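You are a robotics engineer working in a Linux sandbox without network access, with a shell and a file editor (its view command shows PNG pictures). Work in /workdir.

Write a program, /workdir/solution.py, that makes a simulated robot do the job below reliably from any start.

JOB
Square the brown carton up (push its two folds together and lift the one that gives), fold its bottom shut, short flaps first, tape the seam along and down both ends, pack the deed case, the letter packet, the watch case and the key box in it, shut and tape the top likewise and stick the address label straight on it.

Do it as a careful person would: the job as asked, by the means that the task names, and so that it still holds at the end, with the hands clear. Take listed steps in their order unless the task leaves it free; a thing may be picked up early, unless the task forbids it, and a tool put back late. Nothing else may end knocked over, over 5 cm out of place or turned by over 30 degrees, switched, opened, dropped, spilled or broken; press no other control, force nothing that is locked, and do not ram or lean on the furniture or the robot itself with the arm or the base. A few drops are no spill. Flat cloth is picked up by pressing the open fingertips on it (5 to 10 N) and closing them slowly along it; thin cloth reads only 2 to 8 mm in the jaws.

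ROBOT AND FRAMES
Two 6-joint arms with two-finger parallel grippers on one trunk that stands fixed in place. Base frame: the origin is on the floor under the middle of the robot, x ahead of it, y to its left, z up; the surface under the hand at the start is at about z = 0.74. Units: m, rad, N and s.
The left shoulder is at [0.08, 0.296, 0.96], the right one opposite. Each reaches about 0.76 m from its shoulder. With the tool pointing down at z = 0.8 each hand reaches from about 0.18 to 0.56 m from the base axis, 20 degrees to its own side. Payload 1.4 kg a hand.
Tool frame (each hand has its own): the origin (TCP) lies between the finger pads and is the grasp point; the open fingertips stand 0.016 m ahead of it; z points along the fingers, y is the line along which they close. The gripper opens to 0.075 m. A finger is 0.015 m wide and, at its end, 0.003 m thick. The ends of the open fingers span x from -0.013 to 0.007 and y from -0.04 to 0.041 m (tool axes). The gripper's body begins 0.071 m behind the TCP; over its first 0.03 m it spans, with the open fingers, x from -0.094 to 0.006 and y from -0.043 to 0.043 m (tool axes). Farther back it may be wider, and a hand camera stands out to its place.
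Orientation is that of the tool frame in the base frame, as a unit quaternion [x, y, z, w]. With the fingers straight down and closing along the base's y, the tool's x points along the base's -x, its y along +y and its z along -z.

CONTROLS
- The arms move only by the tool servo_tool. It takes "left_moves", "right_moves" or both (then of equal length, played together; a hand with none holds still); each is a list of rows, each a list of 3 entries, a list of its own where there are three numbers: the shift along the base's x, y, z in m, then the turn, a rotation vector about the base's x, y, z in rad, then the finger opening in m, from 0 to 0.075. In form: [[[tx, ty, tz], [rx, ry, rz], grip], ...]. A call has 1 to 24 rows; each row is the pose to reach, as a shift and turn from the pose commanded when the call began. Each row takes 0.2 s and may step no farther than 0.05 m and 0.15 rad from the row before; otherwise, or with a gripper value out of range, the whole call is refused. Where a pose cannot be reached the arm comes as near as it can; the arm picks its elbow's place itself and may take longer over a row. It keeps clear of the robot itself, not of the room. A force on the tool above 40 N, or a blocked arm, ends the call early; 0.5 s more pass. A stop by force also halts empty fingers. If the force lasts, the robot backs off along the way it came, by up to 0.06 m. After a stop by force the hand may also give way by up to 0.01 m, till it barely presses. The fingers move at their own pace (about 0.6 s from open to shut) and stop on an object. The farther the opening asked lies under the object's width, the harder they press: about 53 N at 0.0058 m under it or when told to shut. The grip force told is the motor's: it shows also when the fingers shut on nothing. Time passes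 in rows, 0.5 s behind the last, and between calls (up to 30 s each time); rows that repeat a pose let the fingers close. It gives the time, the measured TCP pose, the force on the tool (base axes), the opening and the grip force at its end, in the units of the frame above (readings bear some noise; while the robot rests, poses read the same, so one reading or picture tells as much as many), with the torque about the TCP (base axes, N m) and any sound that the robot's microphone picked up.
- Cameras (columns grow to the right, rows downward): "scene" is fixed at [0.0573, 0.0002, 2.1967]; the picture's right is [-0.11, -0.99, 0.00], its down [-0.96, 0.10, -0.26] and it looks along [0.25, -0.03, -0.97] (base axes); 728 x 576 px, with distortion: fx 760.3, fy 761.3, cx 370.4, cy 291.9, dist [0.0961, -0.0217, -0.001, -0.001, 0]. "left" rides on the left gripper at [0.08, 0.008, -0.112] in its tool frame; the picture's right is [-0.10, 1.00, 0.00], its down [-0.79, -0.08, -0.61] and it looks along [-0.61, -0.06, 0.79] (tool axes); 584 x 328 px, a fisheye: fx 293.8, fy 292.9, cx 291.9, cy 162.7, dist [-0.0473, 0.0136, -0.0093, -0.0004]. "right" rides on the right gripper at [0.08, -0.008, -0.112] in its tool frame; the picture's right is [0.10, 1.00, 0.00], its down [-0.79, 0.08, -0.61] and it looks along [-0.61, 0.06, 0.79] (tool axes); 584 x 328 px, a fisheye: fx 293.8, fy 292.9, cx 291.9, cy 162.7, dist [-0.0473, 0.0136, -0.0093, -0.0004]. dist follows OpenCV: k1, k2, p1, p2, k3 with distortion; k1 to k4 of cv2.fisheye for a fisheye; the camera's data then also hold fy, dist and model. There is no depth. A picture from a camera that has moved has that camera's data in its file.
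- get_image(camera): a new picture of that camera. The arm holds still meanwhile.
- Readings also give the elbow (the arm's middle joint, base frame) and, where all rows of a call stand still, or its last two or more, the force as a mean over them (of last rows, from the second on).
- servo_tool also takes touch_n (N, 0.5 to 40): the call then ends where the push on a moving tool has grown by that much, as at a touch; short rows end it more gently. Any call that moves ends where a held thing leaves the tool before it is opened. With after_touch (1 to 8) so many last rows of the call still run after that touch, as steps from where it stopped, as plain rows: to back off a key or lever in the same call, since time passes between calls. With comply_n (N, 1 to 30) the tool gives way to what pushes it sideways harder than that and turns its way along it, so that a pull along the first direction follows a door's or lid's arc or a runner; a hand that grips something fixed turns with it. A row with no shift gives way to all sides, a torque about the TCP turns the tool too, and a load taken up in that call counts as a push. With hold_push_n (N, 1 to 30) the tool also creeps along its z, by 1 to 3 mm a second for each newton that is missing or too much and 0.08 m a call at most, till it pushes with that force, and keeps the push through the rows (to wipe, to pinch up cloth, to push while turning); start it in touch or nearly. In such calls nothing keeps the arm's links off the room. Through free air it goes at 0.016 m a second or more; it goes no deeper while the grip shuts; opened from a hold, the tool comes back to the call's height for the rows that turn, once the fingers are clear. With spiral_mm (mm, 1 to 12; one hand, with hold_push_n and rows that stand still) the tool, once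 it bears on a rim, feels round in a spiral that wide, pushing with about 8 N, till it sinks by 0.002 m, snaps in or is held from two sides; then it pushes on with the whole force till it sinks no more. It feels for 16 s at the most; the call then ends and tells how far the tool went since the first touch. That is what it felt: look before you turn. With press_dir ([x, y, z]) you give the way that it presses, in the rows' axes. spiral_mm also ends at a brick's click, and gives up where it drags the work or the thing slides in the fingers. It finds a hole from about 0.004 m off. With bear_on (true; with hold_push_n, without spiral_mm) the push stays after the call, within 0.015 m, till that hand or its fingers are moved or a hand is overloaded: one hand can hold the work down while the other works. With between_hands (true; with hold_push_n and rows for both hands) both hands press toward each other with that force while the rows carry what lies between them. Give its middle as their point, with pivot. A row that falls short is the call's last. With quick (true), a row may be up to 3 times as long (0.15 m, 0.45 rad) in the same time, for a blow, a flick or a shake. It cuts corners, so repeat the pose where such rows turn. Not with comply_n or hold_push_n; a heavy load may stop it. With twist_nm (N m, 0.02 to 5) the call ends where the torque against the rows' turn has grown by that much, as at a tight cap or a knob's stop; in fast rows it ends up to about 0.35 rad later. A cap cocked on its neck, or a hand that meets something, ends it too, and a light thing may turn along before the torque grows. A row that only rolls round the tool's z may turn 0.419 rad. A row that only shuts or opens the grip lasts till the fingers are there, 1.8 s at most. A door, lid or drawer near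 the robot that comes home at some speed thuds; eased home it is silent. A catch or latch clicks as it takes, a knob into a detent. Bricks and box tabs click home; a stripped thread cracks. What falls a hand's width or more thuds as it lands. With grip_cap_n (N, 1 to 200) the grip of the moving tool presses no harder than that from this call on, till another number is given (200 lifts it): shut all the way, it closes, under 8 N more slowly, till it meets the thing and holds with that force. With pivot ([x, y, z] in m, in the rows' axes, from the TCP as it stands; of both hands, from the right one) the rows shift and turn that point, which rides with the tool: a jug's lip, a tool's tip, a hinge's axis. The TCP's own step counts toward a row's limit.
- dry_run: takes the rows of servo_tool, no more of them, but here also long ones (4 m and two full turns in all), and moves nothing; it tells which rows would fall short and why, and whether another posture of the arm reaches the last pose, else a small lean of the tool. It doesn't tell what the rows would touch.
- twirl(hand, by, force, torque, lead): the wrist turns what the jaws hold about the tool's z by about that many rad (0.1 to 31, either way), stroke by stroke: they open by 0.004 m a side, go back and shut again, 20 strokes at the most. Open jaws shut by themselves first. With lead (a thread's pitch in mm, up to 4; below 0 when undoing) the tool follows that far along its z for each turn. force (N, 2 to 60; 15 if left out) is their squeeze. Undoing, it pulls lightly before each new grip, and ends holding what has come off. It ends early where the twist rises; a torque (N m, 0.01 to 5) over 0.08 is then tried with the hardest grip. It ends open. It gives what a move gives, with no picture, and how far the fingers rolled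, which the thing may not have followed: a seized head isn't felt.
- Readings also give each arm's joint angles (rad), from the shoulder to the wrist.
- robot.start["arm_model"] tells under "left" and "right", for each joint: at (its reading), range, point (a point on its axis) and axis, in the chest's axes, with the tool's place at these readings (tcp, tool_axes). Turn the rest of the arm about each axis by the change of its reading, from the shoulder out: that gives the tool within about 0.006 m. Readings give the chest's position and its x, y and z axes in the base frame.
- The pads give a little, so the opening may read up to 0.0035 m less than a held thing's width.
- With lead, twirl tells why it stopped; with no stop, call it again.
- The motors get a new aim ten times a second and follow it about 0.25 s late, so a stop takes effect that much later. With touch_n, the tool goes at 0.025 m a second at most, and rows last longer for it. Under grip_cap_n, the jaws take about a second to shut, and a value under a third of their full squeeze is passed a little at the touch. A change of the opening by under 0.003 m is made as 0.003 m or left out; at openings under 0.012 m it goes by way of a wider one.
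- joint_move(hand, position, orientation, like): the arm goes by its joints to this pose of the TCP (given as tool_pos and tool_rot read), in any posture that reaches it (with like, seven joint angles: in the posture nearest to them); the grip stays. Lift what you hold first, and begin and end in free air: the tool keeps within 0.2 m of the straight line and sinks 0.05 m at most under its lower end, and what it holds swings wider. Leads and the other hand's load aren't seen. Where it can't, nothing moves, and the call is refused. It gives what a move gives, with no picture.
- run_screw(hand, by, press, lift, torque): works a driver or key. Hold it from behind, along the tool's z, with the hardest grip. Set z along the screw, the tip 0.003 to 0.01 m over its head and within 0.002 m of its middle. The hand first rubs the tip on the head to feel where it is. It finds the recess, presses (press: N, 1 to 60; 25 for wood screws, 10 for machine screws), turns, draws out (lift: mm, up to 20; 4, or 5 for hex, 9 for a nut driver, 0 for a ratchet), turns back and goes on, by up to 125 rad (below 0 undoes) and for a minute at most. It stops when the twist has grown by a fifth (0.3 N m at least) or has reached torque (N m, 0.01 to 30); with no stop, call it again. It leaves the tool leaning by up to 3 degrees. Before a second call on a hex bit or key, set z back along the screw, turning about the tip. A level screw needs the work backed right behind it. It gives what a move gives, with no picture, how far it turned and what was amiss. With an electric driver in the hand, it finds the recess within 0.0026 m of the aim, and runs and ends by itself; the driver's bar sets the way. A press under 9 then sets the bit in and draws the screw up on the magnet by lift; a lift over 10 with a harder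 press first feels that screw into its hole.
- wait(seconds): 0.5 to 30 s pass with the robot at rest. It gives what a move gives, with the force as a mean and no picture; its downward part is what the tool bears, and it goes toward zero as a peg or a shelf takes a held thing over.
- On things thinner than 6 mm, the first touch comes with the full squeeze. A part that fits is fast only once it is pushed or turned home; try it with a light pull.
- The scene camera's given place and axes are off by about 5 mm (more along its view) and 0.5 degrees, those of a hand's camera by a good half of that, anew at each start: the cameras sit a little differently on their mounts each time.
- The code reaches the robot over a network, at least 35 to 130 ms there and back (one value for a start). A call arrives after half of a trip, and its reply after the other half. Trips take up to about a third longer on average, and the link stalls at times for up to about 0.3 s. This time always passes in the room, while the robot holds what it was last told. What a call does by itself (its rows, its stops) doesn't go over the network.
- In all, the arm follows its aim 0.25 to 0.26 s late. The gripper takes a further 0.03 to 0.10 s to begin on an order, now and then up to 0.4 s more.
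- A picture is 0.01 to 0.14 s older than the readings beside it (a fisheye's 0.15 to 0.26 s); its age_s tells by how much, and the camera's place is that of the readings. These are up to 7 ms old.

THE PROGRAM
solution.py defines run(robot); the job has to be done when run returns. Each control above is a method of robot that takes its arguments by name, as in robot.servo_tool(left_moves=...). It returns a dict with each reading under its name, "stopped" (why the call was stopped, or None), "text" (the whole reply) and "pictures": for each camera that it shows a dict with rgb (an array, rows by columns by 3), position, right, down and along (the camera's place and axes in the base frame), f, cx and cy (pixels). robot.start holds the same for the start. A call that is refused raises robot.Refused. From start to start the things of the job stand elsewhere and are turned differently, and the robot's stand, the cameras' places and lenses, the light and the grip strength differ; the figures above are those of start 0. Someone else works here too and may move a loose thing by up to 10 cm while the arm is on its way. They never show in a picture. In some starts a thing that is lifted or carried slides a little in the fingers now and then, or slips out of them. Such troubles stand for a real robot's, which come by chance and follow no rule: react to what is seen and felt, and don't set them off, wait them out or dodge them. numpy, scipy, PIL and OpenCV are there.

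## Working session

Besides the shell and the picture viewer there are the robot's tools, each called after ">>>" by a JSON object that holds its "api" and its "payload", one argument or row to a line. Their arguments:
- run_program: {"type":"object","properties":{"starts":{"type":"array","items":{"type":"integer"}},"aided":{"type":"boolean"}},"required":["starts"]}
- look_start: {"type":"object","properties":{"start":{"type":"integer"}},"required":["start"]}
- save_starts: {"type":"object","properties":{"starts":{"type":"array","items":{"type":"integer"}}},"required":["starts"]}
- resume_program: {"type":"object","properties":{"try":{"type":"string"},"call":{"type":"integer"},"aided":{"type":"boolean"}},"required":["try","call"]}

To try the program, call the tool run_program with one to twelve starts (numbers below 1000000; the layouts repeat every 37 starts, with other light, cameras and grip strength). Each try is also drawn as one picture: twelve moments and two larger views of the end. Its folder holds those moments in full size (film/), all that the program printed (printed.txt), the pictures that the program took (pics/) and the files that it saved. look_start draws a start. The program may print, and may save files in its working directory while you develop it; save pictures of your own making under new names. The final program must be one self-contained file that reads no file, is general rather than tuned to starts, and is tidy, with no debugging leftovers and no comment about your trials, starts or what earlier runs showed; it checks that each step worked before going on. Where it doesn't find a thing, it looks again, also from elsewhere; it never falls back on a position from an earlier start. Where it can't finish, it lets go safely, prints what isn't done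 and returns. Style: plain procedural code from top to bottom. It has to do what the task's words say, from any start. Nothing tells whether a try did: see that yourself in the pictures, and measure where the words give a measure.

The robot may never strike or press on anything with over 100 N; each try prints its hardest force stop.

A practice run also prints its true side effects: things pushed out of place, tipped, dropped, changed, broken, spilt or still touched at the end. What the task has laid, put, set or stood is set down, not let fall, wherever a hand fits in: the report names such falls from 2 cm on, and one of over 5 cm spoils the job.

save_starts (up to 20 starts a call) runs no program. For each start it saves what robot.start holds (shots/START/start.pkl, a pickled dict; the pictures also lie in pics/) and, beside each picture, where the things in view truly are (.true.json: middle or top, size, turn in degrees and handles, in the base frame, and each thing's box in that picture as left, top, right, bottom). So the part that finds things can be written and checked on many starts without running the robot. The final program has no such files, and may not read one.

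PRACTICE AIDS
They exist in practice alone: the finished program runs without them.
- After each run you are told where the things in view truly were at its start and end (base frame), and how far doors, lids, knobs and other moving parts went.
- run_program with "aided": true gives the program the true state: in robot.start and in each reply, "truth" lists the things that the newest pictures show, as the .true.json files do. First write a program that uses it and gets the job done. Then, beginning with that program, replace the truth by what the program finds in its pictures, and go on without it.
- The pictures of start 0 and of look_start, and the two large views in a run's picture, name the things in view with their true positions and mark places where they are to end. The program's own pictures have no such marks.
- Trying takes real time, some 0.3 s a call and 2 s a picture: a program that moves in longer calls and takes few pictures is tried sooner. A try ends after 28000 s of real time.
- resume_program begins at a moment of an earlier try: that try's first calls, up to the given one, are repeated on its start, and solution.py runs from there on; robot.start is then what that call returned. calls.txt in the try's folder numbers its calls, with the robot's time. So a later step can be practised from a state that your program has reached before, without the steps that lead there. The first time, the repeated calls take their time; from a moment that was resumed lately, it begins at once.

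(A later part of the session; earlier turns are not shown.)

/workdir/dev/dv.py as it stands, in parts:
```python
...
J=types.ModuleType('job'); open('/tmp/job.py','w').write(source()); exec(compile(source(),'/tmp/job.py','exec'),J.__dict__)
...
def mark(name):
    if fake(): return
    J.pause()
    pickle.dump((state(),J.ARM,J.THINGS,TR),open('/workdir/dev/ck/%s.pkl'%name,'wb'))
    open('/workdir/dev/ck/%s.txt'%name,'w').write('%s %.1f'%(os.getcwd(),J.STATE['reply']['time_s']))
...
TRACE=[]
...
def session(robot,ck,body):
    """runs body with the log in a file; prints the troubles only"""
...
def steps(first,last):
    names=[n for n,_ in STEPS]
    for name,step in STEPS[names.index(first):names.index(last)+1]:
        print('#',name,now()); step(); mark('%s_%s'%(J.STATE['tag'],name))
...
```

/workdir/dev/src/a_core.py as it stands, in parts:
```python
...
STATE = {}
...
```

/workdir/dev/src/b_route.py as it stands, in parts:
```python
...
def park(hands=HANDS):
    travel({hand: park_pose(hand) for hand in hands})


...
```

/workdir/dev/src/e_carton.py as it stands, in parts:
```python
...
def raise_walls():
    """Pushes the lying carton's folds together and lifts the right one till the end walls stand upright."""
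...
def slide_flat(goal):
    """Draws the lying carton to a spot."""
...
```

>>> {"api": "run_program", "payload": {
  "starts": [197,198,199,200,201,202,203,204,205,206]
}}

```text
start 197: the program ran to its end; ended at 1080 s after 631 calls; force stops 0; side effects: none; picture: runs/169_start197/film.png
truly, at the start (base frame, m): brown carton middle [0.425, -0.01, 0.742], turned -90.0 degrees; deed case middle [0.502, -0.57, 0.758], turned -42.0 degrees; brown carton inside top [0.38, -0.01, 0.823], turned -90.0 degrees; letter packet middle [0.397, 0.23, 0.752], turned 8.0 degrees; watch case middle [0.303, 0.349, 0.756], turned 110.0 degrees; key box middle [0.492, 0.371, 0.753], turned 4.0 degrees; address label middle [0.54, 0.23, 0.815], turned -90.0 degrees; red tape gun middle [0.454, -0.398, 0.769], turned 5.0 degrees; brown carton right bottom flap middle [0.338, -0.21, 0.745], turned to -0.0 degrees (shut 90.0, open 0.0); brown carton back bottom flap middle [0.334, -0.17, 0.751], turned to 0.0 degrees (shut 90.0, open 0.0); brown carton right wall middle [0.425, -0.21, 0.745], turned to 2.0 degrees (shut 90.0, open 0.0); brown carton back wall middle [0.425, -0.17, 0.751], turned to 178.0 degrees (shut 90.0, open 0.0); brown carton back top flap middle [0.516, -0.17, 0.751], turned to 0.0 degrees (shut 90.0, open 0.0)
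truly, at the end (base frame, m): brown carton middle [0.479, -0.049, 0.792], turned -91.0 degrees; address label middle [0.427, -0.051, 0.845], turned 178.0 degrees; red tape gun middle [0.448, -0.4, 0.769], turned 4.0 degrees
truly, parts that move: brown carton right bottom flap turns from 90 (shut) to 0 (open) degrees: -0 at the start, -0 to 172 on the way, 90 at the end; brown carton back bottom flap turns from 90 (shut) to 0 (open) degrees: 0 at the start, -2.8 to 90.3 on the way, 90 at the end; brown carton right wall turns from 90 (shut) to 0 (open) degrees: 2 at the start, 2 to 92.9 on the way, 87.9 at the end; brown carton back wall turns from 90 (shut) to 0 (open) degrees: 178 at the start, 87.1 to 178 on the way, 92.1 at the end; brown carton back top flap turns from 90 (shut) to 0 (open) degrees: 0 at the start, -0.6 to 90.3 on the way, 90.3 at the end; brown carton left bottom flap turns from 90 (shut) to 0 (open) degrees: 0 at the start, -10.8 to 96.1 on the way, 89.7 at the end; brown carton left wall turns from 90 (shut) to 0 (open) degrees: 2 at the start, 2 to 92.9 on the way, 87.9 at the end; brown carton front bottom flap turns from 90 (shut) to 0 (open) degrees: 0 at the start, -0.5 to 90.3 on the way, 90.2 at the end
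The carton is packed, taped and labelled.

start 198: the program ran to its end; ended at 1058 s after 589 calls; force stops 0; side effects: none; picture: runs/169_start198/film.png
truly, at the start (base frame, m): brown carton middle [0.375, 0.09, 0.742], turned -90.0 degrees; deed case middle [0.414, -0.474, 0.758], turned 164.0 degrees; brown carton inside top [0.33, 0.09, 0.823], turned -90.0 degrees; letter packet middle [0.263, 0.28, 0.752], turned -104.0 degrees; watch case middle [0.343, 0.493, 0.756], turned 81.0 degrees; key box middle [0.371, 0.263, 0.753], turned -87.0 degrees; address label middle [0.49, 0.33, 0.815], turned -90.0 degrees; brown carton back bottom flap middle [0.284, -0.07, 0.751], turned to 0.0 degrees (shut 90.0, open 0.0); brown carton front bottom flap middle [0.284, 0.09, 0.742], turned to 0.0 degrees (shut 90.0, open 0.0); brown carton back wall middle [0.375, -0.07, 0.751], turned to 178.0 degrees (shut 90.0, open 0.0); brown carton left bottom flap middle [0.288, 0.13, 0.748], turned to 0.0 degrees (shut 90.0, open 0.0); label feeder middle [0.516, 0.33, 0.777], turned -90.0 degrees; brown carton left wall middle [0.375, 0.13, 0.748], turned to 2.0 degrees (shut 90.0, open 0.0); brown carton left top flap middle [0.462, 0.13, 0.748], turned to 0.0 degrees (shut 90.0, open 0.0); brown carton back top flap middle [0.466, -0.07, 0.751], turned to 0.0 degrees (shut 90.0, open 0.0); brown carton front top flap middle [0.466, 0.09, 0.742], turned to 0.0 degrees (shut 90.0, open 0.0)
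truly, at the end (base frame, m): brown carton middle [0.498, -0.045, 0.792], turned -91.0 degrees; address label middle [0.452, -0.043, 0.845], turned -177.0 degrees; red tape gun middle [0.421, -0.3, 0.769], turned 4.0 degrees
truly, parts that move: brown carton back bottom flap turns from 90 (shut) to 0 (open) degrees: 0 at the start, -2.7 to 90.3 on the way, 90 at the end; brown carton front bottom flap turns from 90 (shut) to 0 (open) degrees: 0 at the start, -0.7 to 90.3 on the way, 90 at the end; brown carton back wall turns from 90 (shut) to 0 (open) degrees: 178 at the start, 87.7 to 178 on the way, 92.4 at the end; brown carton left bottom flap turns from 90 (shut) to 0 (open) degrees: 0 at the start, -11.5 to 95.2 on the way, 89.7 at the end; brown carton left wall turns from 90 (shut) to 0 (open) degrees: 2 at the start, 2 to 92.3 on the way, 87.6 at the end; brown carton left top flap turns from 90 (shut) to 0 (open) degrees: 0 at the start, -0.9 to 172 on the way, 100.1 at the end; brown carton back top flap turns from 90 (shut) to 0 (open) degrees: 0 at the start, -1.7 to 90.3 on the way, 90.2 at the end; brown carton front top flap turns from 90 (shut) to 0 (open) degrees: 0 at the start, -2.1 to 90.3 on the way, 90.3 at the end
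The carton is packed, taped and labelled.

start 199: the program ran to its end; ended at 1136 s after 628 calls; force stops 0; side effects: none; picture: runs/169_start199/film.png
truly, at the start (base frame, m): deed case middle [0.348, -0.553, 0.758], turned 80.0 degrees; brown carton inside top [0.353, 0.038, 0.823], turned -96.0 degrees; letter packet middle [0.306, 0.262, 0.752], turned -167.0 degrees; watch case middle [0.405, 0.352, 0.756], turned 1.0 degrees; key box middle [0.635, 0.005, 0.753], turned -145.0 degrees; address label middle [0.564, 0.235, 0.815], turned -100.0 degrees; brown carton left bottom flap middle [0.315, 0.083, 0.748], turned to 0.0 degrees (shut 90.0, open 0.0); brown carton left wall middle [0.402, 0.073, 0.748], turned to 2.0 degrees (shut 90.0, open 0.0); brown carton back bottom flap middle [0.289, -0.116, 0.751], turned to 0.0 degrees (shut 90.0, open 0.0); brown carton front bottom flap middle [0.307, 0.043, 0.742], turned to 0.0 degrees (shut 90.0, open 0.0); brown carton left top flap middle [0.489, 0.063, 0.748], turned to 0.0 degrees (shut 90.0, open 0.0); brown carton back wall middle [0.38, -0.126, 0.751], turned to 178.0 degrees (shut 90.0, open 0.0); brown carton front top flap middle [0.488, 0.023, 0.742], turned to 0.0 degrees (shut 90.0, open 0.0); label feeder middle [0.589, 0.23, 0.777], turned -100.0 degrees; brown carton back top flap middle [0.47, -0.136, 0.751], turned to 0.0 degrees (shut 90.0, open 0.0); red tape gun middle [0.481, -0.33, 0.769], turned 8.0 degrees
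truly, at the end (base frame, m): brown carton middle [0.49, 0.0, 0.792], turned -92.0 degrees; address label middle [0.441, -0.001, 0.845], turned 178.0 degrees
truly, parts that move: brown carton left bottom flap turns from 90 (shut) to 0 (open) degrees: 0 at the start, -11.3 to 95 on the way, 89.7 at the end; brown carton left wall turns from 90 (shut) to 0 (open) degrees: 2 at the start, 2 to 92.6 on the way, 88.3 at the end; brown carton back bottom flap turns from 90 (shut) to 0 (open) degrees: 0 at the start, -2.8 to 90.3 on the way, 90 at the end; brown carton front bottom flap turns from 90 (shut) to 0 (open) degrees: 0 at the start, -0.9 to 90.3 on the way, 90 at the end; brown carton left top flap turns from 90 (shut) to 0 (open) degrees: 0 at the start, -0.9 to 172 on the way, 100.1 at the end; brown carton back wall turns from 90 (shut) to 0 (open) degrees: 178 at the start, 87.4 to 178 on the way, 91.7 at the end; brown carton front top flap turns from 90 (shut) to 0 (open) degrees: 0 at the start, -1.8 to 90.3 on the way, 90.3 at the end; brown carton back top flap turns from 90 (shut) to 0 (open) degrees: 0 at the start, -1.8 to 90.3 on the way, 90.2 at the end
The carton is packed, taped and labelled.

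start 200: the program ran to its end; ended at 1426 s after 820 calls; force stops 0; side effects: none; picture: runs/169_start200/film.png
truly, at the start (base frame, m): brown carton middle [0.525, 0.141, 0.742], turned -90.0 degrees; deed case middle [0.462, -0.43, 0.758], turned -162.0 degrees; brown carton inside top [0.48, 0.141, 0.823], turned -90.0 degrees; letter packet middle [0.409, 0.414, 0.752], turned -40.0 degrees; watch case middle [0.744, 0.252, 0.756], turned -52.0 degrees; key box middle [0.563, 0.326, 0.753], turned -179.0 degrees; address label middle [0.604, 0.449, 0.815], turned -82.0 degrees; brown carton back bottom flap middle [0.434, -0.019, 0.751], turned to 0.0 degrees (shut 90.0, open 0.0); brown carton right bottom flap middle [0.438, -0.059, 0.745], turned to -0.0 degrees (shut 90.0, open 0.0); brown carton front bottom flap middle [0.433, 0.141, 0.742], turned to 0.0 degrees (shut 90.0, open 0.0); brown carton back wall middle [0.525, -0.019, 0.751], turned to 178.0 degrees (shut 90.0, open 0.0); brown carton left bottom flap middle [0.437, 0.181, 0.748], turned to 0.0 degrees (shut 90.0, open 0.0); brown carton left wall middle [0.525, 0.181, 0.748], turned to 2.0 degrees (shut 90.0, open 0.0); red tape gun middle [0.531, -0.212, 0.769], turned 16.0 degrees; brown carton back top flap middle [0.616, -0.019, 0.751], turned to 0.0 degrees (shut 90.0, open 0.0); brown carton front top flap middle [0.616, 0.141, 0.742], turned to 0.0 degrees (shut 90.0, open 0.0)
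truly, at the end (base frame, m): brown carton middle [0.506, 0.023, 0.792], turned -92.0 degrees; address label middle [0.457, 0.023, 0.845], turned 178.0 degrees
truly, parts that move: brown carton back bottom flap turns from 90 (shut) to 0 (open) degrees: 0 at the start, -3 to 90.3 on the way, 90 at the end; brown carton right bottom flap turns from 90 (shut) to 0 (open) degrees: -0 at the start, -0.1 to 172 on the way, 89.7 at the end; brown carton front bottom flap turns from 90 (shut) to 0 (open) degrees: 0 at the start, -0.5 to 90.3 on the way, 90 at the end; brown carton back wall turns from 90 (shut) to 0 (open) degrees: 178 at the start, 87.7 to 178 on the way, 92.3 at the end; brown carton left bottom flap turns from 90 (shut) to 0 (open) degrees: 0 at the start, -11 to 98 on the way, 89.7 at the end; brown carton left wall turns from 90 (shut) to 0 (open) degrees: 2 at the start, 2 to 92.3 on the way, 87.7 at the end; brown carton back top flap turns from 90 (shut) to 0 (open) degrees: 0 at the start, -1 to 90.3 on the way, 90.2 at the end; brown carton front top flap turns from 90 (shut) to 0 (open) degrees: 0 at the start, -5.2 to 90.3 on the way, 90.3 at the end
At 501 s: trying again, because a thing has slipped out of the right hand.
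At 579 s: trying again, because a thing has slipped out of the right hand.
At 869 s: trying again, because a thing has slipped out of the left hand.
At 934 s: trying again, because the watch case is not rightly between the fingers.
The carton is packed, taped and labelled.

start 201: the program ran to its end; ended at 1128 s after 660 calls; force stops 0; side effects: none; picture: runs/169_start201/film.png
truly, at the start (base frame, m): brown carton middle [0.346, 0.148, 0.742], turned -89.0 degrees; deed case middle [0.449, -0.428, 0.758], turned -170.0 degrees; brown carton inside top [0.302, 0.147, 0.823], turned -89.0 degrees; letter packet middle [0.342, 0.363, 0.752], turned -3.0 degrees; watch case middle [0.381, 0.475, 0.756], turned 137.0 degrees; key box middle [0.259, 0.449, 0.753], turned -103.0 degrees; address label middle [0.526, 0.412, 0.815], turned -78.0 degrees; brown carton back bottom flap middle [0.258, -0.014, 0.751], turned to 0.0 degrees (shut 90.0, open 0.0); brown carton back wall middle [0.349, -0.012, 0.751], turned to 178.0 degrees (shut 90.0, open 0.0); brown carton front bottom flap middle [0.255, 0.146, 0.742], turned to 0.0 degrees (shut 90.0, open 0.0); brown carton back top flap middle [0.441, -0.01, 0.751], turned to 0.0 degrees (shut 90.0, open 0.0); brown carton left wall middle [0.345, 0.188, 0.748], turned to 2.0 degrees (shut 90.0, open 0.0); brown carton left bottom flap middle [0.258, 0.186, 0.748], turned to 0.0 degrees (shut 90.0, open 0.0); brown carton left top flap middle [0.433, 0.189, 0.748], turned to 0.0 degrees (shut 90.0, open 0.0); brown carton front top flap middle [0.438, 0.149, 0.742], turned to 0.0 degrees (shut 90.0, open 0.0); label feeder middle [0.551, 0.417, 0.777], turned -78.0 degrees
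truly, at the end (base frame, m): brown carton middle [0.487, 0.006, 0.792], turned -90.0 degrees; address label middle [0.439, 0.007, 0.845], turned 180.0 degrees
truly, parts that move: brown carton back bottom flap turns from 90 (shut) to 0 (open) degrees: 0 at the start, -2.9 to 90.3 on the way, 90 at the end; brown carton back wall turns from 90 (shut) to 0 (open) degrees: 178 at the start, 87.7 to 178 on the way, 91.1 at the end; brown carton front bottom flap turns from 90 (shut) to 0 (open) degrees: 0 at the start, -0.5 to 90.3 on the way, 90 at the end; brown carton back top flap turns from 90 (shut) to 0 (open) degrees: 0 at the start, -1.5 to 90.3 on the way, 90.2 at the end; brown carton left wall turns from 90 (shut) to 0 (open) degrees: 2 at the start, 2 to 92.3 on the way, 88.9 at the end; brown carton left bottom flap turns from 90 (shut) to 0 (open) degrees: 0 at the start, -10.4 to 97.2 on the way, 89.7 at the end; brown carton left top flap turns from 90 (shut) to 0 (open) degrees: 0 at the start, -1.1 to 172 on the way, 99.8 at the end; brown carton front top flap turns from 90 (shut) to 0 (open) degrees: 0 at the start, -4.5 to 90.3 on the way, 90.3 at the end
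At 86 s: trying again, because the deed case has been moved.
At 487 s: trying again, because the right arm fell short.
At 575 s: trying again, because a thing has slipped out of the right hand.
At 825 s: trying again, because a thing has slipped out of the right hand.
The carton is packed, taped and labelled.

start 202: the program ran to its end; ended at 363 s after 244 calls; force stops 0; side effects: none; picture: runs/169_start202/film.png
truly, at the start (base frame, m): brown carton middle [0.345, 0.022, 0.742], turned -93.0 degrees; deed case middle [0.441, -0.557, 0.758], turned -26.0 degrees; brown carton inside top [0.301, 0.025, 0.823], turned -93.0 degrees; letter packet middle [0.287, 0.225, 0.752], turned -148.0 degrees; watch case middle [0.488, 0.397, 0.756], turned -105.0 degrees; key box middle [0.276, 0.371, 0.753], turned 29.0 degrees; address label middle [0.475, 0.202, 0.815], turned -64.0 degrees; label feeder middle [0.498, 0.214, 0.777], turned -64.0 degrees; brown carton left wall middle [0.347, 0.062, 0.748], turned to 2.0 degrees (shut 90.0, open 0.0); brown carton left bottom flap middle [0.26, 0.067, 0.748], turned to 0.0 degrees (shut 90.0, open 0.0); brown carton back bottom flap middle [0.246, -0.133, 0.751], turned to 0.0 degrees (shut 90.0, open 0.0); brown carton left top flap middle [0.435, 0.058, 0.748], turned to 0.0 degrees (shut 90.0, open 0.0); brown carton back wall middle [0.337, -0.137, 0.751], turned to 178.0 degrees (shut 90.0, open 0.0); brown carton front bottom flap middle [0.254, 0.027, 0.742], turned to 0.0 degrees (shut 90.0, open 0.0); brown carton front top flap middle [0.436, 0.017, 0.742], turned to 0.0 degrees (shut 90.0, open 0.0); brown carton back top flap middle [0.428, -0.142, 0.751], turned to 0.0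 degrees (shut 90.0, open 0.0)
truly, at the end (base frame, m): brown carton middle [0.411, -0.1, 0.742], turned -90.0 degrees; deed case middle [0.413, -0.667, 0.758], turned 19.0 degrees; brown carton inside top [0.366, -0.1, 0.823], turned -90.0 degrees; letter packet middle [0.312, 0.271, 0.752], turned -157.0 degrees; watch case middle [0.488, 0.397, 0.756], turned -105.0 degrees; key box middle [0.276, 0.371, 0.753], turned 29.0 degrees; address label middle [0.475, 0.202, 0.815], turned -64.0 degrees; red tape gun middle [0.326, -0.578, 0.769], turned 22.0 degrees; brown carton right bottom flap middle [0.322, -0.299, 0.745], turned to -0.0 degrees (shut 90.0, open 0.0); brown carton back bottom flap middle [0.318, -0.259, 0.751], turned to 0.0 degrees (shut 90.0, open 0.0)
truly, parts that move: brown carton left wall turns from 90 (shut) to 0 (open) degrees: 2 at the start, 2 to 2 on the way, 2 at the end; brown carton left bottom flap turns from 90 (shut) to 0 (open) degrees: 0 at the start, 0 to 0.3 on the way, 0.2 at the end; brown carton back bottom flap turns from 90 (shut) to 0 (open) degrees: 0 at the start, 0 to 0 on the way, 0 at the end; brown carton left top flap turns from 90 (shut) to 0 (open) degrees: 0 at the start, 0 to 0 on the way, 0 at the end; brown carton back wall turns from 90 (shut) to 0 (open) degrees: 178 at the start, 178 to 178 on the way, 178 at the end; brown carton front bottom flap turns from 90 (shut) to 0 (open) degrees: 0 at the start, 0 to 0 on the way, 0 at the end; brown carton front top flap turns from 90 (shut) to 0 (open) degrees: 0 at the start, 0 to 0 on the way, 0 at the end; brown carton back top flap turns from 90 (shut) to 0 (open) degrees: 0 at the start, 0 to 0 on the way, 0 at the end
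At 182 s: trying again, because the carton's walls have not risen.
At 215 s: trying again, because the carton's walls have not risen.
At 249 s: trying again, because the carton's walls have not risen.
At 284 s: trying again, because the carton's walls have not risen.
At 317 s: trying again, because the carton's walls have not risen.
Stopped because the carton's walls have not risen. Not done: square the carton up, fold the bottom shut, tape the bottom, turn the carton over, pack the goods, fold the top shut, tape the top, stick the label on, put the tape gun back.

start 203: the program ran to its end; ended at 1072 s after 610 calls; force stops 0; side effects: none; picture: runs/169_start203/film.png
truly, at the start (base frame, m): deed case middle [0.543, -0.485, 0.758], turned -86.0 degrees; brown carton inside top [0.48, 0.09, 0.823], turned -90.0 degrees; letter packet middle [0.491, 0.433, 0.752], turned 66.0 degrees; watch case middle [0.616, 0.445, 0.756], turned -100.0 degrees; key box middle [0.392, 0.331, 0.753], turned -172.0 degrees; address label middle [0.64, 0.33, 0.815], turned -90.0 degrees; brown carton back bottom flap middle [0.434, -0.07, 0.751], turned to 0.0 degrees (shut 90.0, open 0.0); brown carton right bottom flap middle [0.438, -0.11, 0.745], turned to -0.0 degrees (shut 90.0, open 0.0); brown carton front bottom flap middle [0.434, 0.09, 0.742], turned to 0.0 degrees (shut 90.0, open 0.0); brown carton left bottom flap middle [0.438, 0.13, 0.748], turned to 0.0 degrees (shut 90.0, open 0.0); brown carton back wall middle [0.525, -0.07, 0.751], turned to 178.0 degrees (shut 90.0, open 0.0); brown carton left wall middle [0.525, 0.13, 0.748], turned to 2.0 degrees (shut 90.0, open 0.0); brown carton back top flap middle [0.616, -0.07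, 0.751], turned to 0.0 degrees (shut 90.0, open 0.0); brown carton front top flap middle [0.616, 0.09, 0.742], turned to 0.0 degrees (shut 90.0, open 0.0); brown carton left top flap middle [0.612, 0.13, 0.748], turned to 0.0 degrees (shut 90.0, open 0.0); red tape gun middle [0.554, -0.298, 0.769], turned 5.0 degrees
truly, at the end (base frame, m): brown carton middle [0.501, 0.003, 0.792], turned -90.0 degrees; address label middle [0.446, -0.001, 0.845], turned 180.0 degrees
truly, parts that move: brown carton back bottom flap turns from 90 (shut) to 0 (open) degrees: 0 at the start, -2.7 to 90.3 on the way, 90 at the end; brown carton right bottom flap turns from 90 (shut) to 0 (open) degrees: -0 at the start, -0 to 172 on the way, 89.7 at the end; brown carton front bottom flap turns from 90 (shut) to 0 (open) degrees: 0 at the start, -0.5 to 90.3 on the way, 90 at the end; brown carton left bottom flap turns from 90 (shut) to 0 (open) degrees: 0 at the start, -10.8 to 97.1 on the way, 89.7 at the end; brown carton back wall turns from 90 (shut) to 0 (open) degrees: 178 at the start, 87.2 to 178 on the way, 91.5 at the end; brown carton left wall turns from 90 (shut) to 0 (open) degrees: 2 at the start, 2 to 92.8 on the way, 88.5 at the end; brown carton back top flap turns from 90 (shut) to 0 (open) degrees: 0 at the start, -1.1 to 90.3 on the way, 90.3 at the end; brown carton front top flap turns from 90 (shut) to 0 (open) degrees: 0 at the start, -3.6 to 90.3 on the way, 90.3 at the end
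The carton is packed, taped and labelled.

start 204: the program ran to its end; ended at 1038 s after 601 calls; force stops 0; side effects: none; picture: runs/169_start204/film.png
truly, at the start (base frame, m): deed case middle [0.489, -0.445, 0.758], turned 113.0 degrees; brown carton inside top [0.405, 0.125, 0.823], turned -94.0 degrees; letter packet middle [0.308, 0.481, 0.752], turned 110.0 degrees; watch case middle [0.425, 0.538, 0.756], turned -101.0 degrees; key box middle [0.429, 0.348, 0.753], turned 77.0 degrees; address label middle [0.54, 0.38, 0.815], turned -90.0 degrees; brown carton back bottom flap middle [0.348, -0.031, 0.751], turned to 0.0 degrees (shut 90.0, open 0.0); brown carton back wall middle [0.439, -0.037, 0.751], turned to 178.0 degrees (shut 90.0, open 0.0); brown carton front bottom flap middle [0.359, 0.128, 0.742], turned to 0.0 degrees (shut 90.0, open 0.0); brown carton left bottom flap middle [0.365, 0.168, 0.748], turned to 0.0 degrees (shut 90.0, open 0.0); brown carton left wall middle [0.453, 0.162, 0.748], turned to 2.0 degrees (shut 90.0, open 0.0); brown carton back top flap middle [0.53, -0.043, 0.751], turned to 0.0 degrees (shut 90.0, open 0.0); red tape gun middle [0.454, -0.248, 0.769], turned 5.0 degrees; brown carton front top flap middle [0.541, 0.116, 0.742], turned to 0.0 degrees (shut 90.0, open 0.0); brown carton left top flap middle [0.54, 0.157, 0.748], turned to 0.0 degrees (shut 90.0, open 0.0)
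truly, at the end (base frame, m): brown carton middle [0.493, 0.002, 0.792], turned -90.0 degrees; address label middle [0.445, 0.001, 0.845], turned 179.0 degrees
truly, parts that move: brown carton back bottom flap turns from 90 (shut) to 0 (open) degrees: 0 at the start, -2.8 to 90.3 on the way, 90 at the end; brown carton back wall turns from 90 (shut) to 0 (open) degrees: 178 at the start, 87.6 to 178 on the way, 92 at the end; brown carton front bottom flap turns from 90 (shut) to 0 (open) degrees: 0 at the start, -0.4 to 90.3 on the way, 90 at the end; brown carton left bottom flap turns from 90 (shut) to 0 (open) degrees: 0 at the start, -11 to 99.5 on the way, 89.7 at the end; brown carton left wall turns from 90 (shut) to 0 (open) degrees: 2 at the start, 2 to 92.4 on the way, 88 at the end; brown carton back top flap turns from 90 (shut) to 0 (open) degrees: 0 at the start, -0.5 to 90.3 on the way, 90.3 at the end; brown carton front top flap turns from 90 (shut) to 0 (open) degrees: 0 at the start, -3.4 to 90.3 on the way, 90.3 at the end; brown carton left top flap turns from 90 (shut) to 0 (open) degrees: 0 at the start, -1 to 172 on the way, 100.3 at the end
At 90 s: trying again, because the deed case is not rightly between the fingers.
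The carton is packed, taped and labelled.

start 205: the program ran to its end; ended at 1059 s after 641 calls; force stops 0; side effects: cp gun on the floor; picture: runs/169_start205/film.png
truly, at the start (base frame, m): brown carton middle [0.38, 0.051, 0.742], turned -73.0 degrees; deed case middle [0.393, -0.473, 0.758], turned 140.0 degrees; brown carton inside top [0.337, 0.039, 0.823], turned -73.0 degrees; letter packet middle [0.306, 0.37, 0.752], turned 0.0 degrees; watch case middle [0.467, 0.493, 0.756], turned 173.0 degrees; key box middle [0.289, 0.282, 0.753], turned -2.0 degrees; address label middle [0.566, 0.326, 0.815], turned -125.0 degrees; brown carton front bottom flap middle [0.292, 0.025, 0.742], turned to 0.0 degrees (shut 90.0, open 0.0); brown carton left bottom flap middle [0.285, 0.065, 0.748], turned to 0.0 degrees (shut 90.0, open 0.0); brown carton left wall middle [0.369, 0.09, 0.748], turned to 2.0 degrees (shut 90.0, open 0.0); brown carton back bottom flap middle [0.338, -0.128, 0.751], turned to 0.0 degrees (shut 90.0, open 0.0); brown carton back wall middle [0.426, -0.102, 0.751], turned to 178.0 degrees (shut 90.0, open 0.0); brown carton left top flap middle [0.452, 0.115, 0.748], turned to 0.0 degrees (shut 90.0, open 0.0); brown carton front top flap middle [0.468, 0.077, 0.742], turned to 0.0 degrees (shut 90.0, open 0.0); brown carton back top flap middle [0.513, -0.076, 0.751], turned to 0.0 degrees (shut 90.0, open 0.0); label feeder middle [0.588, 0.311, 0.777], turned -125.0 degrees
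truly, at the end (base frame, m): brown carton middle [0.323, 0.0, 0.792], turned 88.0 degrees; key box middle [0.441, -0.005, 0.796], turned -92.0 degrees; address label middle [0.566, 0.326, 0.815], turned -125.0 degrees
truly, parts that move: brown carton front bottom flap turns from 90 (shut) to 0 (open) degrees: 0 at the start, -0.6 to 90.3 on the way, 90 at the end; brown carton left bottom flap turns from 90 (shut) to 0 (open) degrees: 0 at the start, -11 to 95.4 on the way, 89.7 at the end; brown carton left wall turns from 90 (shut) to 0 (open) degrees: 2 at the start, 2 to 93 on the way, 87.9 at the end; brown carton back bottom flap turns from 90 (shut) to 0 (open) degrees: 0 at the start, -2.9 to 90.3 on the way, 90 at the end; brown carton back wall turns from 90 (shut) to 0 (open) degrees: 178 at the start, 87 to 178 on the way, 92.1 at the end; brown carton left top flap turns from 90 (shut) to 0 (open) degrees: 0 at the start, -1 to 172 on the way, 100.5 at the end; brown carton front top flap turns from 90 (shut) to 0 (open) degrees: 0 at the start, -2 to 90.3 on the way, 90.3 at the end; brown carton back top flap turns from 90 (shut) to 0 (open) degrees: 0 at the start, -0.6 to 90.3 on the way, 90.3 at the end
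At 819 s: trying again, because a thing has slipped out of the right hand.
At 843 s: trying again, because a thing has slipped out of the right hand.
At 881 s: trying again, because the gun is gone.
At 939 s: trying again, because the gun is gone.
At 994 s: trying again, because stopped in row 16 (right hand): the arm was blocked; the commanded pose is now the measured one.
At 1021 s: trying again, because the gun is not to be found.
Stopped because the gun is not to be found. Not done: tape the top, stick the label on, put the tape gun back.

start 206: the program ran to its end; ended at 1034 s after 582 calls; force stops 0; side effects: none; picture: runs/169_start206/film.png
truly, at the start (base frame, m): brown carton middle [0.475, 0.14, 0.742], turned -90.0 degrees; deed case middle [0.409, -0.421, 0.758], turned 107.0 degrees; brown carton inside top [0.43, 0.14, 0.823], turned -90.0 degrees; letter packet middle [0.392, 0.378, 0.752], turned -87.0 degrees; watch case middle [0.486, 0.521, 0.756], turned -169.0 degrees; key box middle [0.476, 0.309, 0.753], turned 27.0 degrees; address label middle [0.59, 0.38, 0.815], turned -90.0 degrees; brown carton back bottom flap middle [0.384, -0.02, 0.751], turned to 0.0 degrees (shut 90.0, open 0.0); brown carton left bottom flap middle [0.387, 0.18, 0.748], turned to 0.0 degrees (shut 90.0, open 0.0); brown carton back wall middle [0.475, -0.02, 0.751], turned to 178.0 degrees (shut 90.0, open 0.0); brown carton front bottom flap middle [0.384, 0.14, 0.742], turned to 0.0 degrees (shut 90.0, open 0.0); brown carton left wall middle [0.475, 0.18, 0.748], turned to 2.0 degrees (shut 90.0, open 0.0); label feeder middle [0.616, 0.38, 0.777], turned -90.0 degrees; brown carton back top flap middle [0.566, -0.02,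 0.751], turned to 0.0 degrees (shut 90.0, open 0.0); brown carton left top flap middle [0.562, 0.18, 0.748], turned to 0.0 degrees (shut 90.0, open 0.0); red tape gun middle [0.504, -0.248, 0.769], turned 5.0 degrees
truly, at the end (base frame, m): brown carton middle [0.482, 0.001, 0.792], turned -91.0 degrees; address label middle [0.432, -0.001, 0.845], turned 178.0 degrees
truly, parts that move: brown carton back bottom flap turns from 90 (shut) to 0 (open) degrees: 0 at the start, -2.7 to 90.3 on the way, 90 at the end; brown carton left bottom flap turns from 90 (shut) to 0 (open) degrees: 0 at the start, -11.1 to 98.4 on the way, 89.7 at the end; brown carton back wall turns from 90 (shut) to 0 (open) degrees: 178 at the start, 87.7 to 178 on the way, 91.9 at the end; brown carton front bottom flap turns from 90 (shut) to 0 (open) degrees: 0 at the start, -0.5 to 90.3 on the way, 90 at the end; brown carton left wall turns from 90 (shut) to 0 (open) degrees: 2 at the start, 2 to 92.3 on the way, 88.1 at the end; brown carton back top flap turns from 90 (shut) to 0 (open) degrees: 0 at the start, -1.1 to 90.3 on the way, 90.3 at the end; brown carton left top flap turns from 90 (shut) to 0 (open) degrees: 0 at the start, -0.8 to 172 on the way, 99.8 at the end; brown carton front top flap turns from 90 (shut) to 0 (open) degrees: 0 at the start, -3.5 to 90.3 on the way, 90.3 at the end
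At 499 s: trying again, because the deed case is not rightly between the fingers.
The carton is packed, taped and labelled.
```

```bash
cd /workdir; python3 dev/at.py 169_start202 150 220 3 0.6; cp v/a.png v/b.png; python3 dev/at.py 169_start205 800 1000 5 0.45
```

```text
59 59
132_scene 160 | 135_scene 166 | 136_scene 166 | 137_right 166 | 147_scene 182 | 156_scene 193 | 159_scene 199 | 160_scene 199 | 161_right 199 | 171_scene 215 | 154 154
533_scene 827 | 537_right 833 | 548_scene 852 | 551_right 858 | 553_right 859 | 558_scene 874 | 561_right 880 | 563_right 881 | 564_scene 881 | 569_scene 891 | 572_right 897 | 574_right 898 | 579_scene 912 | 582_right 918 | 584_right 919 | 590_scene 932 | 593_right 938 | 595_right 939 | 596_scene 940 | 601_scene 948 | 604_right 954 | 606_right 955 | 611_scene 966 | 615_right 972 | 
```

View /workdir/v/b.png

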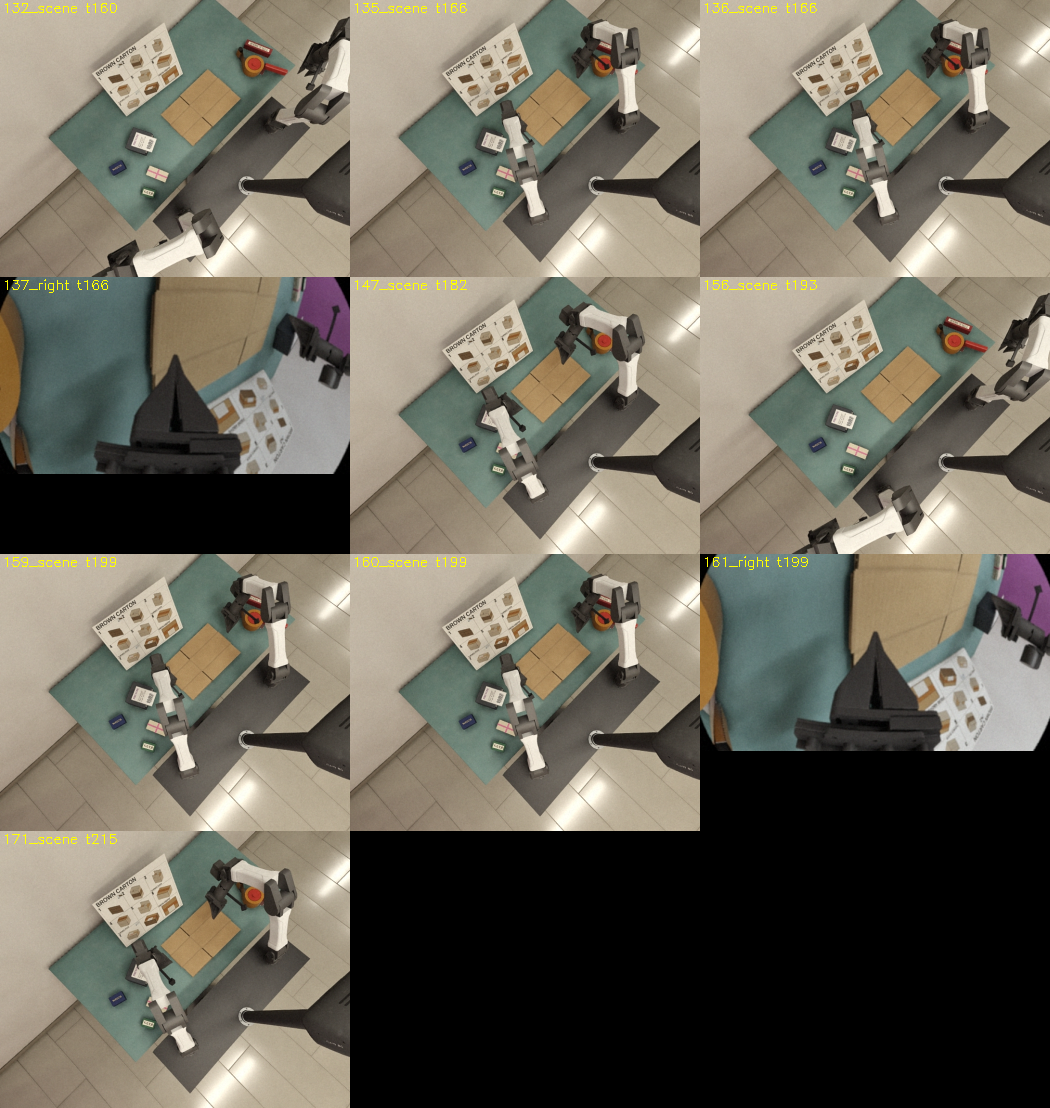

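View /workdir/v/a.png

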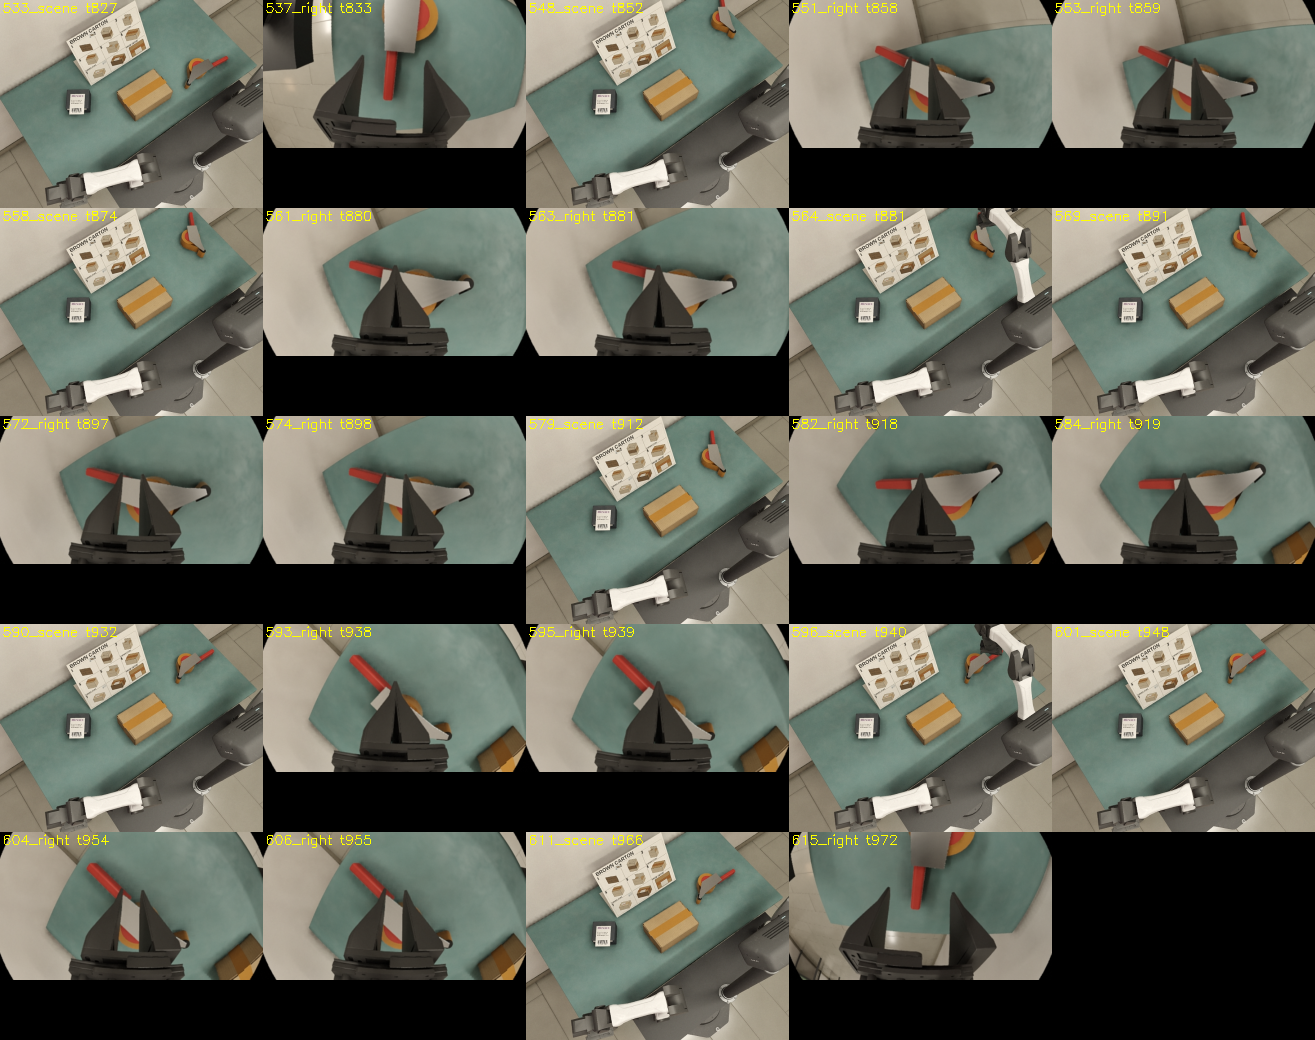

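```bash
cd /workdir && sed -n '525,545p;612,634p' runs/169_start205/calls.txt | awk '{printf "%s %s %s; ",$1,$2,$4}'; ls runs/169_start205/film; cat > solution.py <<'E'
import sys; sys.path.insert(0,'/workdir/dev')
from dv import *
def body():
    t=J.STATE['tag'][-3:]
    steps('look_round','look_round' if t=='205' else 'make_room')
    if t=='202':
        J.park(); J.slide_flat(J.STATE['opening spot']); mark('170_202_slid'); TRACE.extend([1,'right','left']); J.raise_walls()
def run(robot): session(robot,None,body)
E
```

```text
525 878.9 servo_tool; 526 880.0 wait; 527 880.0 get_image; 528 881.1 wait; 529 881.1 get_image; 530 881.3 get_image; 531 883.8 wait; 532 885.1 servo_tool; 533 887.1 servo_tool; 534 891.1 servo_tool; 535 891.1 get_image; 536 896.2 servo_tool; 537 897.2 wait; 538 897.3 get_image; 539 898.4 wait; 540 898.4 get_image; 541 899.7 servo_tool; 542 904.5 servo_tool; 543 909.4 servo_tool; 544 912.4 servo_tool; 545 912.5 get_image; 612 1021.0 get_image; 613 1023.2 wait; 614 1024.5 servo_tool; 615 1025.4 servo_tool; 616 1029.4 servo_tool; 617 1029.5 get_image; 618 1030.5 servo_tool; 619 1030.6 get_image; 620 1033.8 servo_tool; 621 1034.9 wait; 622 1035.0 get_image; 623 1036.4 servo_tool; 624 1037.5 wait; 625 1037.5 get_image; 626 1039.6 servo_tool; 627 1040.7 wait; 628 1040.7 get_image; 629 1042.8 servo_tool; 630 1043.8 wait; 631 1043.9 get_image; 632 1046.2 servo_tool; 633 1047.2 wait; 634 1047.3 get_image; 00_0s.png
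01_158s.png
02_444s.png
03_506s.png
04_563s.png
05_625s.png
06_681s.png
07_760s.png
08_852s.png
09_912s.png
10_1004s.png
11_1059s.png
```

>>> {"api": "run_program", "payload": {
  "starts": [202,205],
  "aided": true
}}

```text
start 202: the program ran to its end; ended at 186 s after 144 calls; force stops 0; side effects: none; picture: runs/170_start202/film.png
truly, at the start (base frame, m): brown carton middle [0.345, 0.022, 0.742], turned -93.0 degrees; deed case middle [0.441, -0.557, 0.758], turned -26.0 degrees; brown carton inside top [0.301, 0.025, 0.823], turned -93.0 degrees; letter packet middle [0.287, 0.225, 0.752], turned -148.0 degrees; watch case middle [0.488, 0.397, 0.756], turned -105.0 degrees; key box middle [0.276, 0.371, 0.753], turned 29.0 degrees; address label middle [0.475, 0.202, 0.815], turned -64.0 degrees; label feeder middle [0.498, 0.214, 0.777], turned -64.0 degrees; brown carton left wall middle [0.347, 0.062, 0.748], turned to 2.0 degrees (shut 90.0, open 0.0); brown carton left bottom flap middle [0.26, 0.067, 0.748], turned to 0.0 degrees (shut 90.0, open 0.0); brown carton back bottom flap middle [0.246, -0.133, 0.751], turned to 0.0 degrees (shut 90.0, open 0.0); brown carton left top flap middle [0.435, 0.058, 0.748], turned to 0.0 degrees (shut 90.0, open 0.0); brown carton back wall middle [0.337, -0.137, 0.751], turned to 178.0 degrees (shut 90.0, open 0.0); brown carton front bottom flap middle [0.254, 0.027, 0.742], turned to 0.0 degrees (shut 90.0, open 0.0); brown carton front top flap middle [0.436, 0.017, 0.742], turned to 0.0 degrees (shut 90.0, open 0.0); brown carton back top flap middle [0.428, -0.142, 0.751], turned to 0.0 degrees (shut 90.0, open 0.0)
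truly, at the end (base frame, m): brown carton middle [0.411, -0.094, 0.742], turned -90.0 degrees; deed case middle [0.413, -0.669, 0.758], turned 19.0 degrees; brown carton inside top [0.366, -0.094, 0.823], turned -90.0 degrees; letter packet middle [0.316, 0.273, 0.752], turned -147.0 degrees; watch case middle [0.488, 0.397, 0.756], turned -105.0 degrees; key box middle [0.276, 0.371, 0.753], turned 29.0 degrees; address label middle [0.475, 0.202, 0.815], turned -64.0 degrees; brown carton back wall middle [0.411, -0.254, 0.751], turned to 178.0 degrees (shut 90.0, open 0.0); brown carton back bottom flap middle [0.319, -0.253, 0.751], turned to 0.0 degrees (shut 90.0, open 0.0); brown carton back top flap middle [0.502, -0.254, 0.751], turned to 0.0 degrees (shut 90.0, open 0.0); brown carton left wall middle [0.411, -0.054, 0.748], turned to 2.0 degrees (shut 90.0, open 0.0); label feeder middle [0.498, 0.214, 0.777], turned -64.0 degrees; brown carton left bottom flap middle [0.324, -0.053, 0.748], turned to 0.2 degrees (shut 90.0, open 0.0); brown carton left top flap middle [0.499, -0.054, 0.748], turned to 0.0 degrees (shut 90.0, open 0.0); brown carton front bottom flap middle [0.32, -0.093, 0.742], turned to 0.0 degrees (shut 90.0, open 0.0); brown carton front top flap middle [0.502, -0.094, 0.742], turned to 0.0 degrees (shut 90.0, open 0.0)
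truly, parts that move: brown carton left wall turns from 90 (shut) to 0 (open) degrees: 2 at the start, 2 to 2 on the way, 2 at the end; brown carton left bottom flap turns from 90 (shut) to 0 (open) degrees: 0 at the start, 0 to 0.3 on the way, 0.2 at the end; brown carton back bottom flap turns from 90 (shut) to 0 (open) degrees: 0 at the start, 0 to 0 on the way, 0 at the end; brown carton left top flap turns from 90 (shut) to 0 (open) degrees: 0 at the start, 0 to 0 on the way, 0 at the end; brown carton back wall turns from 90 (shut) to 0 (open) degrees: 178 at the start, 178 to 178 on the way, 178 at the end; brown carton front bottom flap turns from 90 (shut) to 0 (open) degrees: 0 at the start, 0 to 0 on the way, 0 at the end; brown carton front top flap turns from 90 (shut) to 0 (open) degrees: 0 at the start, 0 to 0 on the way, 0 at the end; brown carton back top flap turns from 90 (shut) to 0 (open) degrees: 0 at the start, 0 to 0 on the way, 0 at the end
FAILED t186 Trouble("the carton's walls have not risen") body:7 raise_walls:1150

start 205: the program ran to its end; ended at 77 s after 55 calls; force stops 0; side effects: none; picture: runs/170_start205/film.png
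truly, at the start (base frame, m): brown carton middle [0.38, 0.051, 0.742], turned -73.0 degrees; deed case middle [0.393, -0.473, 0.758], turned 140.0 degrees; brown carton inside top [0.337, 0.039, 0.823], turned -73.0 degrees; letter packet middle [0.306, 0.37, 0.752], turned 0.0 degrees; watch case middle [0.467, 0.493, 0.756], turned 173.0 degrees; key box middle [0.289, 0.282, 0.753], turned -2.0 degrees; address label middle [0.566, 0.326, 0.815], turned -125.0 degrees; brown carton front bottom flap middle [0.292, 0.025, 0.742], turned to 0.0 degrees (shut 90.0, open 0.0); brown carton left bottom flap middle [0.285, 0.065, 0.748], turned to 0.0 degrees (shut 90.0, open 0.0); brown carton left wall middle [0.369, 0.09, 0.748], turned to 2.0 degrees (shut 90.0, open 0.0); brown carton back bottom flap middle [0.338, -0.128, 0.751], turned to 0.0 degrees (shut 90.0, open 0.0); brown carton back wall middle [0.426, -0.102, 0.751], turned to 178.0 degrees (shut 90.0, open 0.0); brown carton left top flap middle [0.452, 0.115, 0.748], turned to 0.0 degrees (shut 90.0, open 0.0); brown carton front top flap middle [0.468, 0.077, 0.742], turned to 0.0 degrees (shut 90.0, open 0.0); brown carton back top flap middle [0.513, -0.076, 0.751], turned to 0.0 degrees (shut 90.0, open 0.0); label feeder middle [0.588, 0.311, 0.777], turned -125.0 degrees
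truly, at the end (base frame, m): brown carton middle [0.38, 0.051, 0.742], turned -73.0 degrees; deed case middle [0.393, -0.473, 0.758], turned 140.0 degrees; brown carton inside top [0.337, 0.039, 0.823], turned -73.0 degrees; letter packet middle [0.306, 0.37, 0.752], turned 0.0 degrees; watch case middle [0.467, 0.493, 0.756], turned 173.0 degrees; key box middle [0.289, 0.282, 0.753], turned -2.0 degrees; address label middle [0.566, 0.326, 0.815], turned -125.0 degrees
truly, parts that move: brown carton front bottom flap turns from 90 (shut) to 0 (open) degrees: 0 at the start, 0 to 0 on the way, 0 at the end; brown carton left bottom flap turns from 90 (shut) to 0 (open) degrees: 0 at the start, 0 to 0 on the way, 0 at the end; brown carton left wall turns from 90 (shut) to 0 (open) degrees: 2 at the start, 2 to 2 on the way, 2 at the end; brown carton back bottom flap turns from 90 (shut) to 0 (open) degrees: 0 at the start, 0 to 0 on the way, 0 at the end; brown carton back wall turns from 90 (shut) to 0 (open) degrees: 178 at the start, 178 to 178 on the way, 178 at the end; brown carton left top flap turns from 90 (shut) to 0 (open) degrees: 0 at the start, 0 to 0 on the way, 0 at the end; brown carton front top flap turns from 90 (shut) to 0 (open) degrees: 0 at the start, 0 to 0 on the way, 0 at the end; brown carton back top flap turns from 90 (shut) to 0 (open) degrees: 0 at the start, 0 to 0 on the way, 0 at the end
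# END t77
```

```bash
cd /workdir && cut -c1-200 runs/170_start202/log.txt | tail -22; grep mount runs/170_start202/log.txt; grep -h felt runs/16[0138]*/log.txt | tr '\n' ';'
```

```text
  take letter packet l [0.288 0.225 0.559] [ 0.   -0.25  0.    0.   -0.25] room 0.015 
  find letter packet left [0.286 0.228 0.529] 0.62 err (array([-1.,  3.]), -2)
   jaws 0.0558
   ends [(453, 0), (302, 0)] True
  aside letter packet [0.289 0.225 0.556] [0.315 0.275 0.559]
  find gun scene [ 0.446 -0.377 -0.14 ] 0.94 err (array([4., 4.]), 1)
  find gun right [ 0.445 -0.389 -0.183] 0.52 err (array([ 3., -8.]), -1)
   jaws 0.0218
  find gun scene [ 0.325 -0.572  0.417] 1.00 err (array([2., 8.]), 1)
  lying t145 0.035 [ 0.345  0.023 -0.061] true ([0.345, 0.022, 0.742], -93.0)
  lying t162 0.035 [ 0.413 -0.089  0.001] true ([0.411, -0.091, 0.742], -90.0)
   > raise_walls:1137 set_opening:312 l[-1  1  0] w0.000 r[-1 -3  1] w0.000 t164 [1.0, 0.4, 1.5] [0.0, -0.9, 0.9] a [2.0] r[0.41, -0.292, 0.745]
   > raise_walls:1138 travel:401 l[2 1 2] w0.000 r[ 1  1 -1] w0.000 t169 [1.4, -0.8, 0.1] [-0.7, 0.4, 0.6] a [2.0] l[0.411, -0.051, 0.748] r[0.41, -0.292, 0.745]
  carton t169 90 [ 0.411 -0.091  0.007] 0.99 [  0.938   1.639   8.499 200.   ] true ([0.366, -0.091, 0.823], -90.0)
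  carton t169 2 [ 0.407 -0.112  0.023] 0.77 [1.33  1.822 7.972 6.068] true ([0.366, -0.091, 0.823], -90.0)
  felt l 4.3 r -0.6
   > body:7 raise_walls:1143 l[-1  1  0] w0.000 r[-1 -1  0] w0.000 t176 [-0.4, 0.1, 0.5] [0.5, -0.2, 0.1] a [2.0] l[0.411, -0.052, 0.748] r[0.41, -0.292, 0.745]
   > body:7 raise_walls:1146 l[ 1 -3  1] w0.000 r[ 3 -5 -8] w0.000 t183 [0.8, 0.4, -0.2] [1.7, 0.1, 0.4] a [2.0] l[0.411, -0.054, 0.748] b[0.411, -0.254, 0.751]
   > body:7 raise_walls:1147 l[ 0  0 -3] w0.000 t186 [-0.4, -0.1, -0.7] [1.0, 0.1, 0.5] a [2.0] l[0.411, -0.054, 0.748] b[0.411, -0.254, 0.751]
  carton t186 90 [ 0.409 -0.168 -0.011] 0.57 [  1.067   2.501  13.979 200.   ] true ([0.366, -0.094, 0.823], -90.0)
FAILED t186 Trouble("the carton's walls have not risen") body:7 raise_walls:1150
end C [0.411, -0.094, 0.742] yaw -90.0 tilt 0 | I [0.366, -0.094, 0.823] | lewa 2
  mount [-3.9 -1.5  3.5]
  mount [ 1.8 -0.1 -0.7]
  felt l -1.2 r -2.9;  felt l -3.3 r 0.4;  felt l -3.4 r -1.7;  felt l -4.7 r 0.0;  felt l -3.5 r -1.1;  felt l -4.1 r 2.3;  felt l -2.3 r -0.6;  felt l -2.3 r 0.1;  felt l -2.4 r 0.5;  felt l -3.4 r -1.1;  felt l -4.0 r 2.5;  felt l -4.3 r 2.8;  felt l -2.3 r -3.0;  felt l -4.0 r -1.6;  felt l -4.0 r -0.7;  felt l -2.5 r -1.3;  felt l -2.4 r 0.8;  felt l -2.4 r -0.7;  felt l -1.9 r 0.7;  felt l -2.6 r -2.6;
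```

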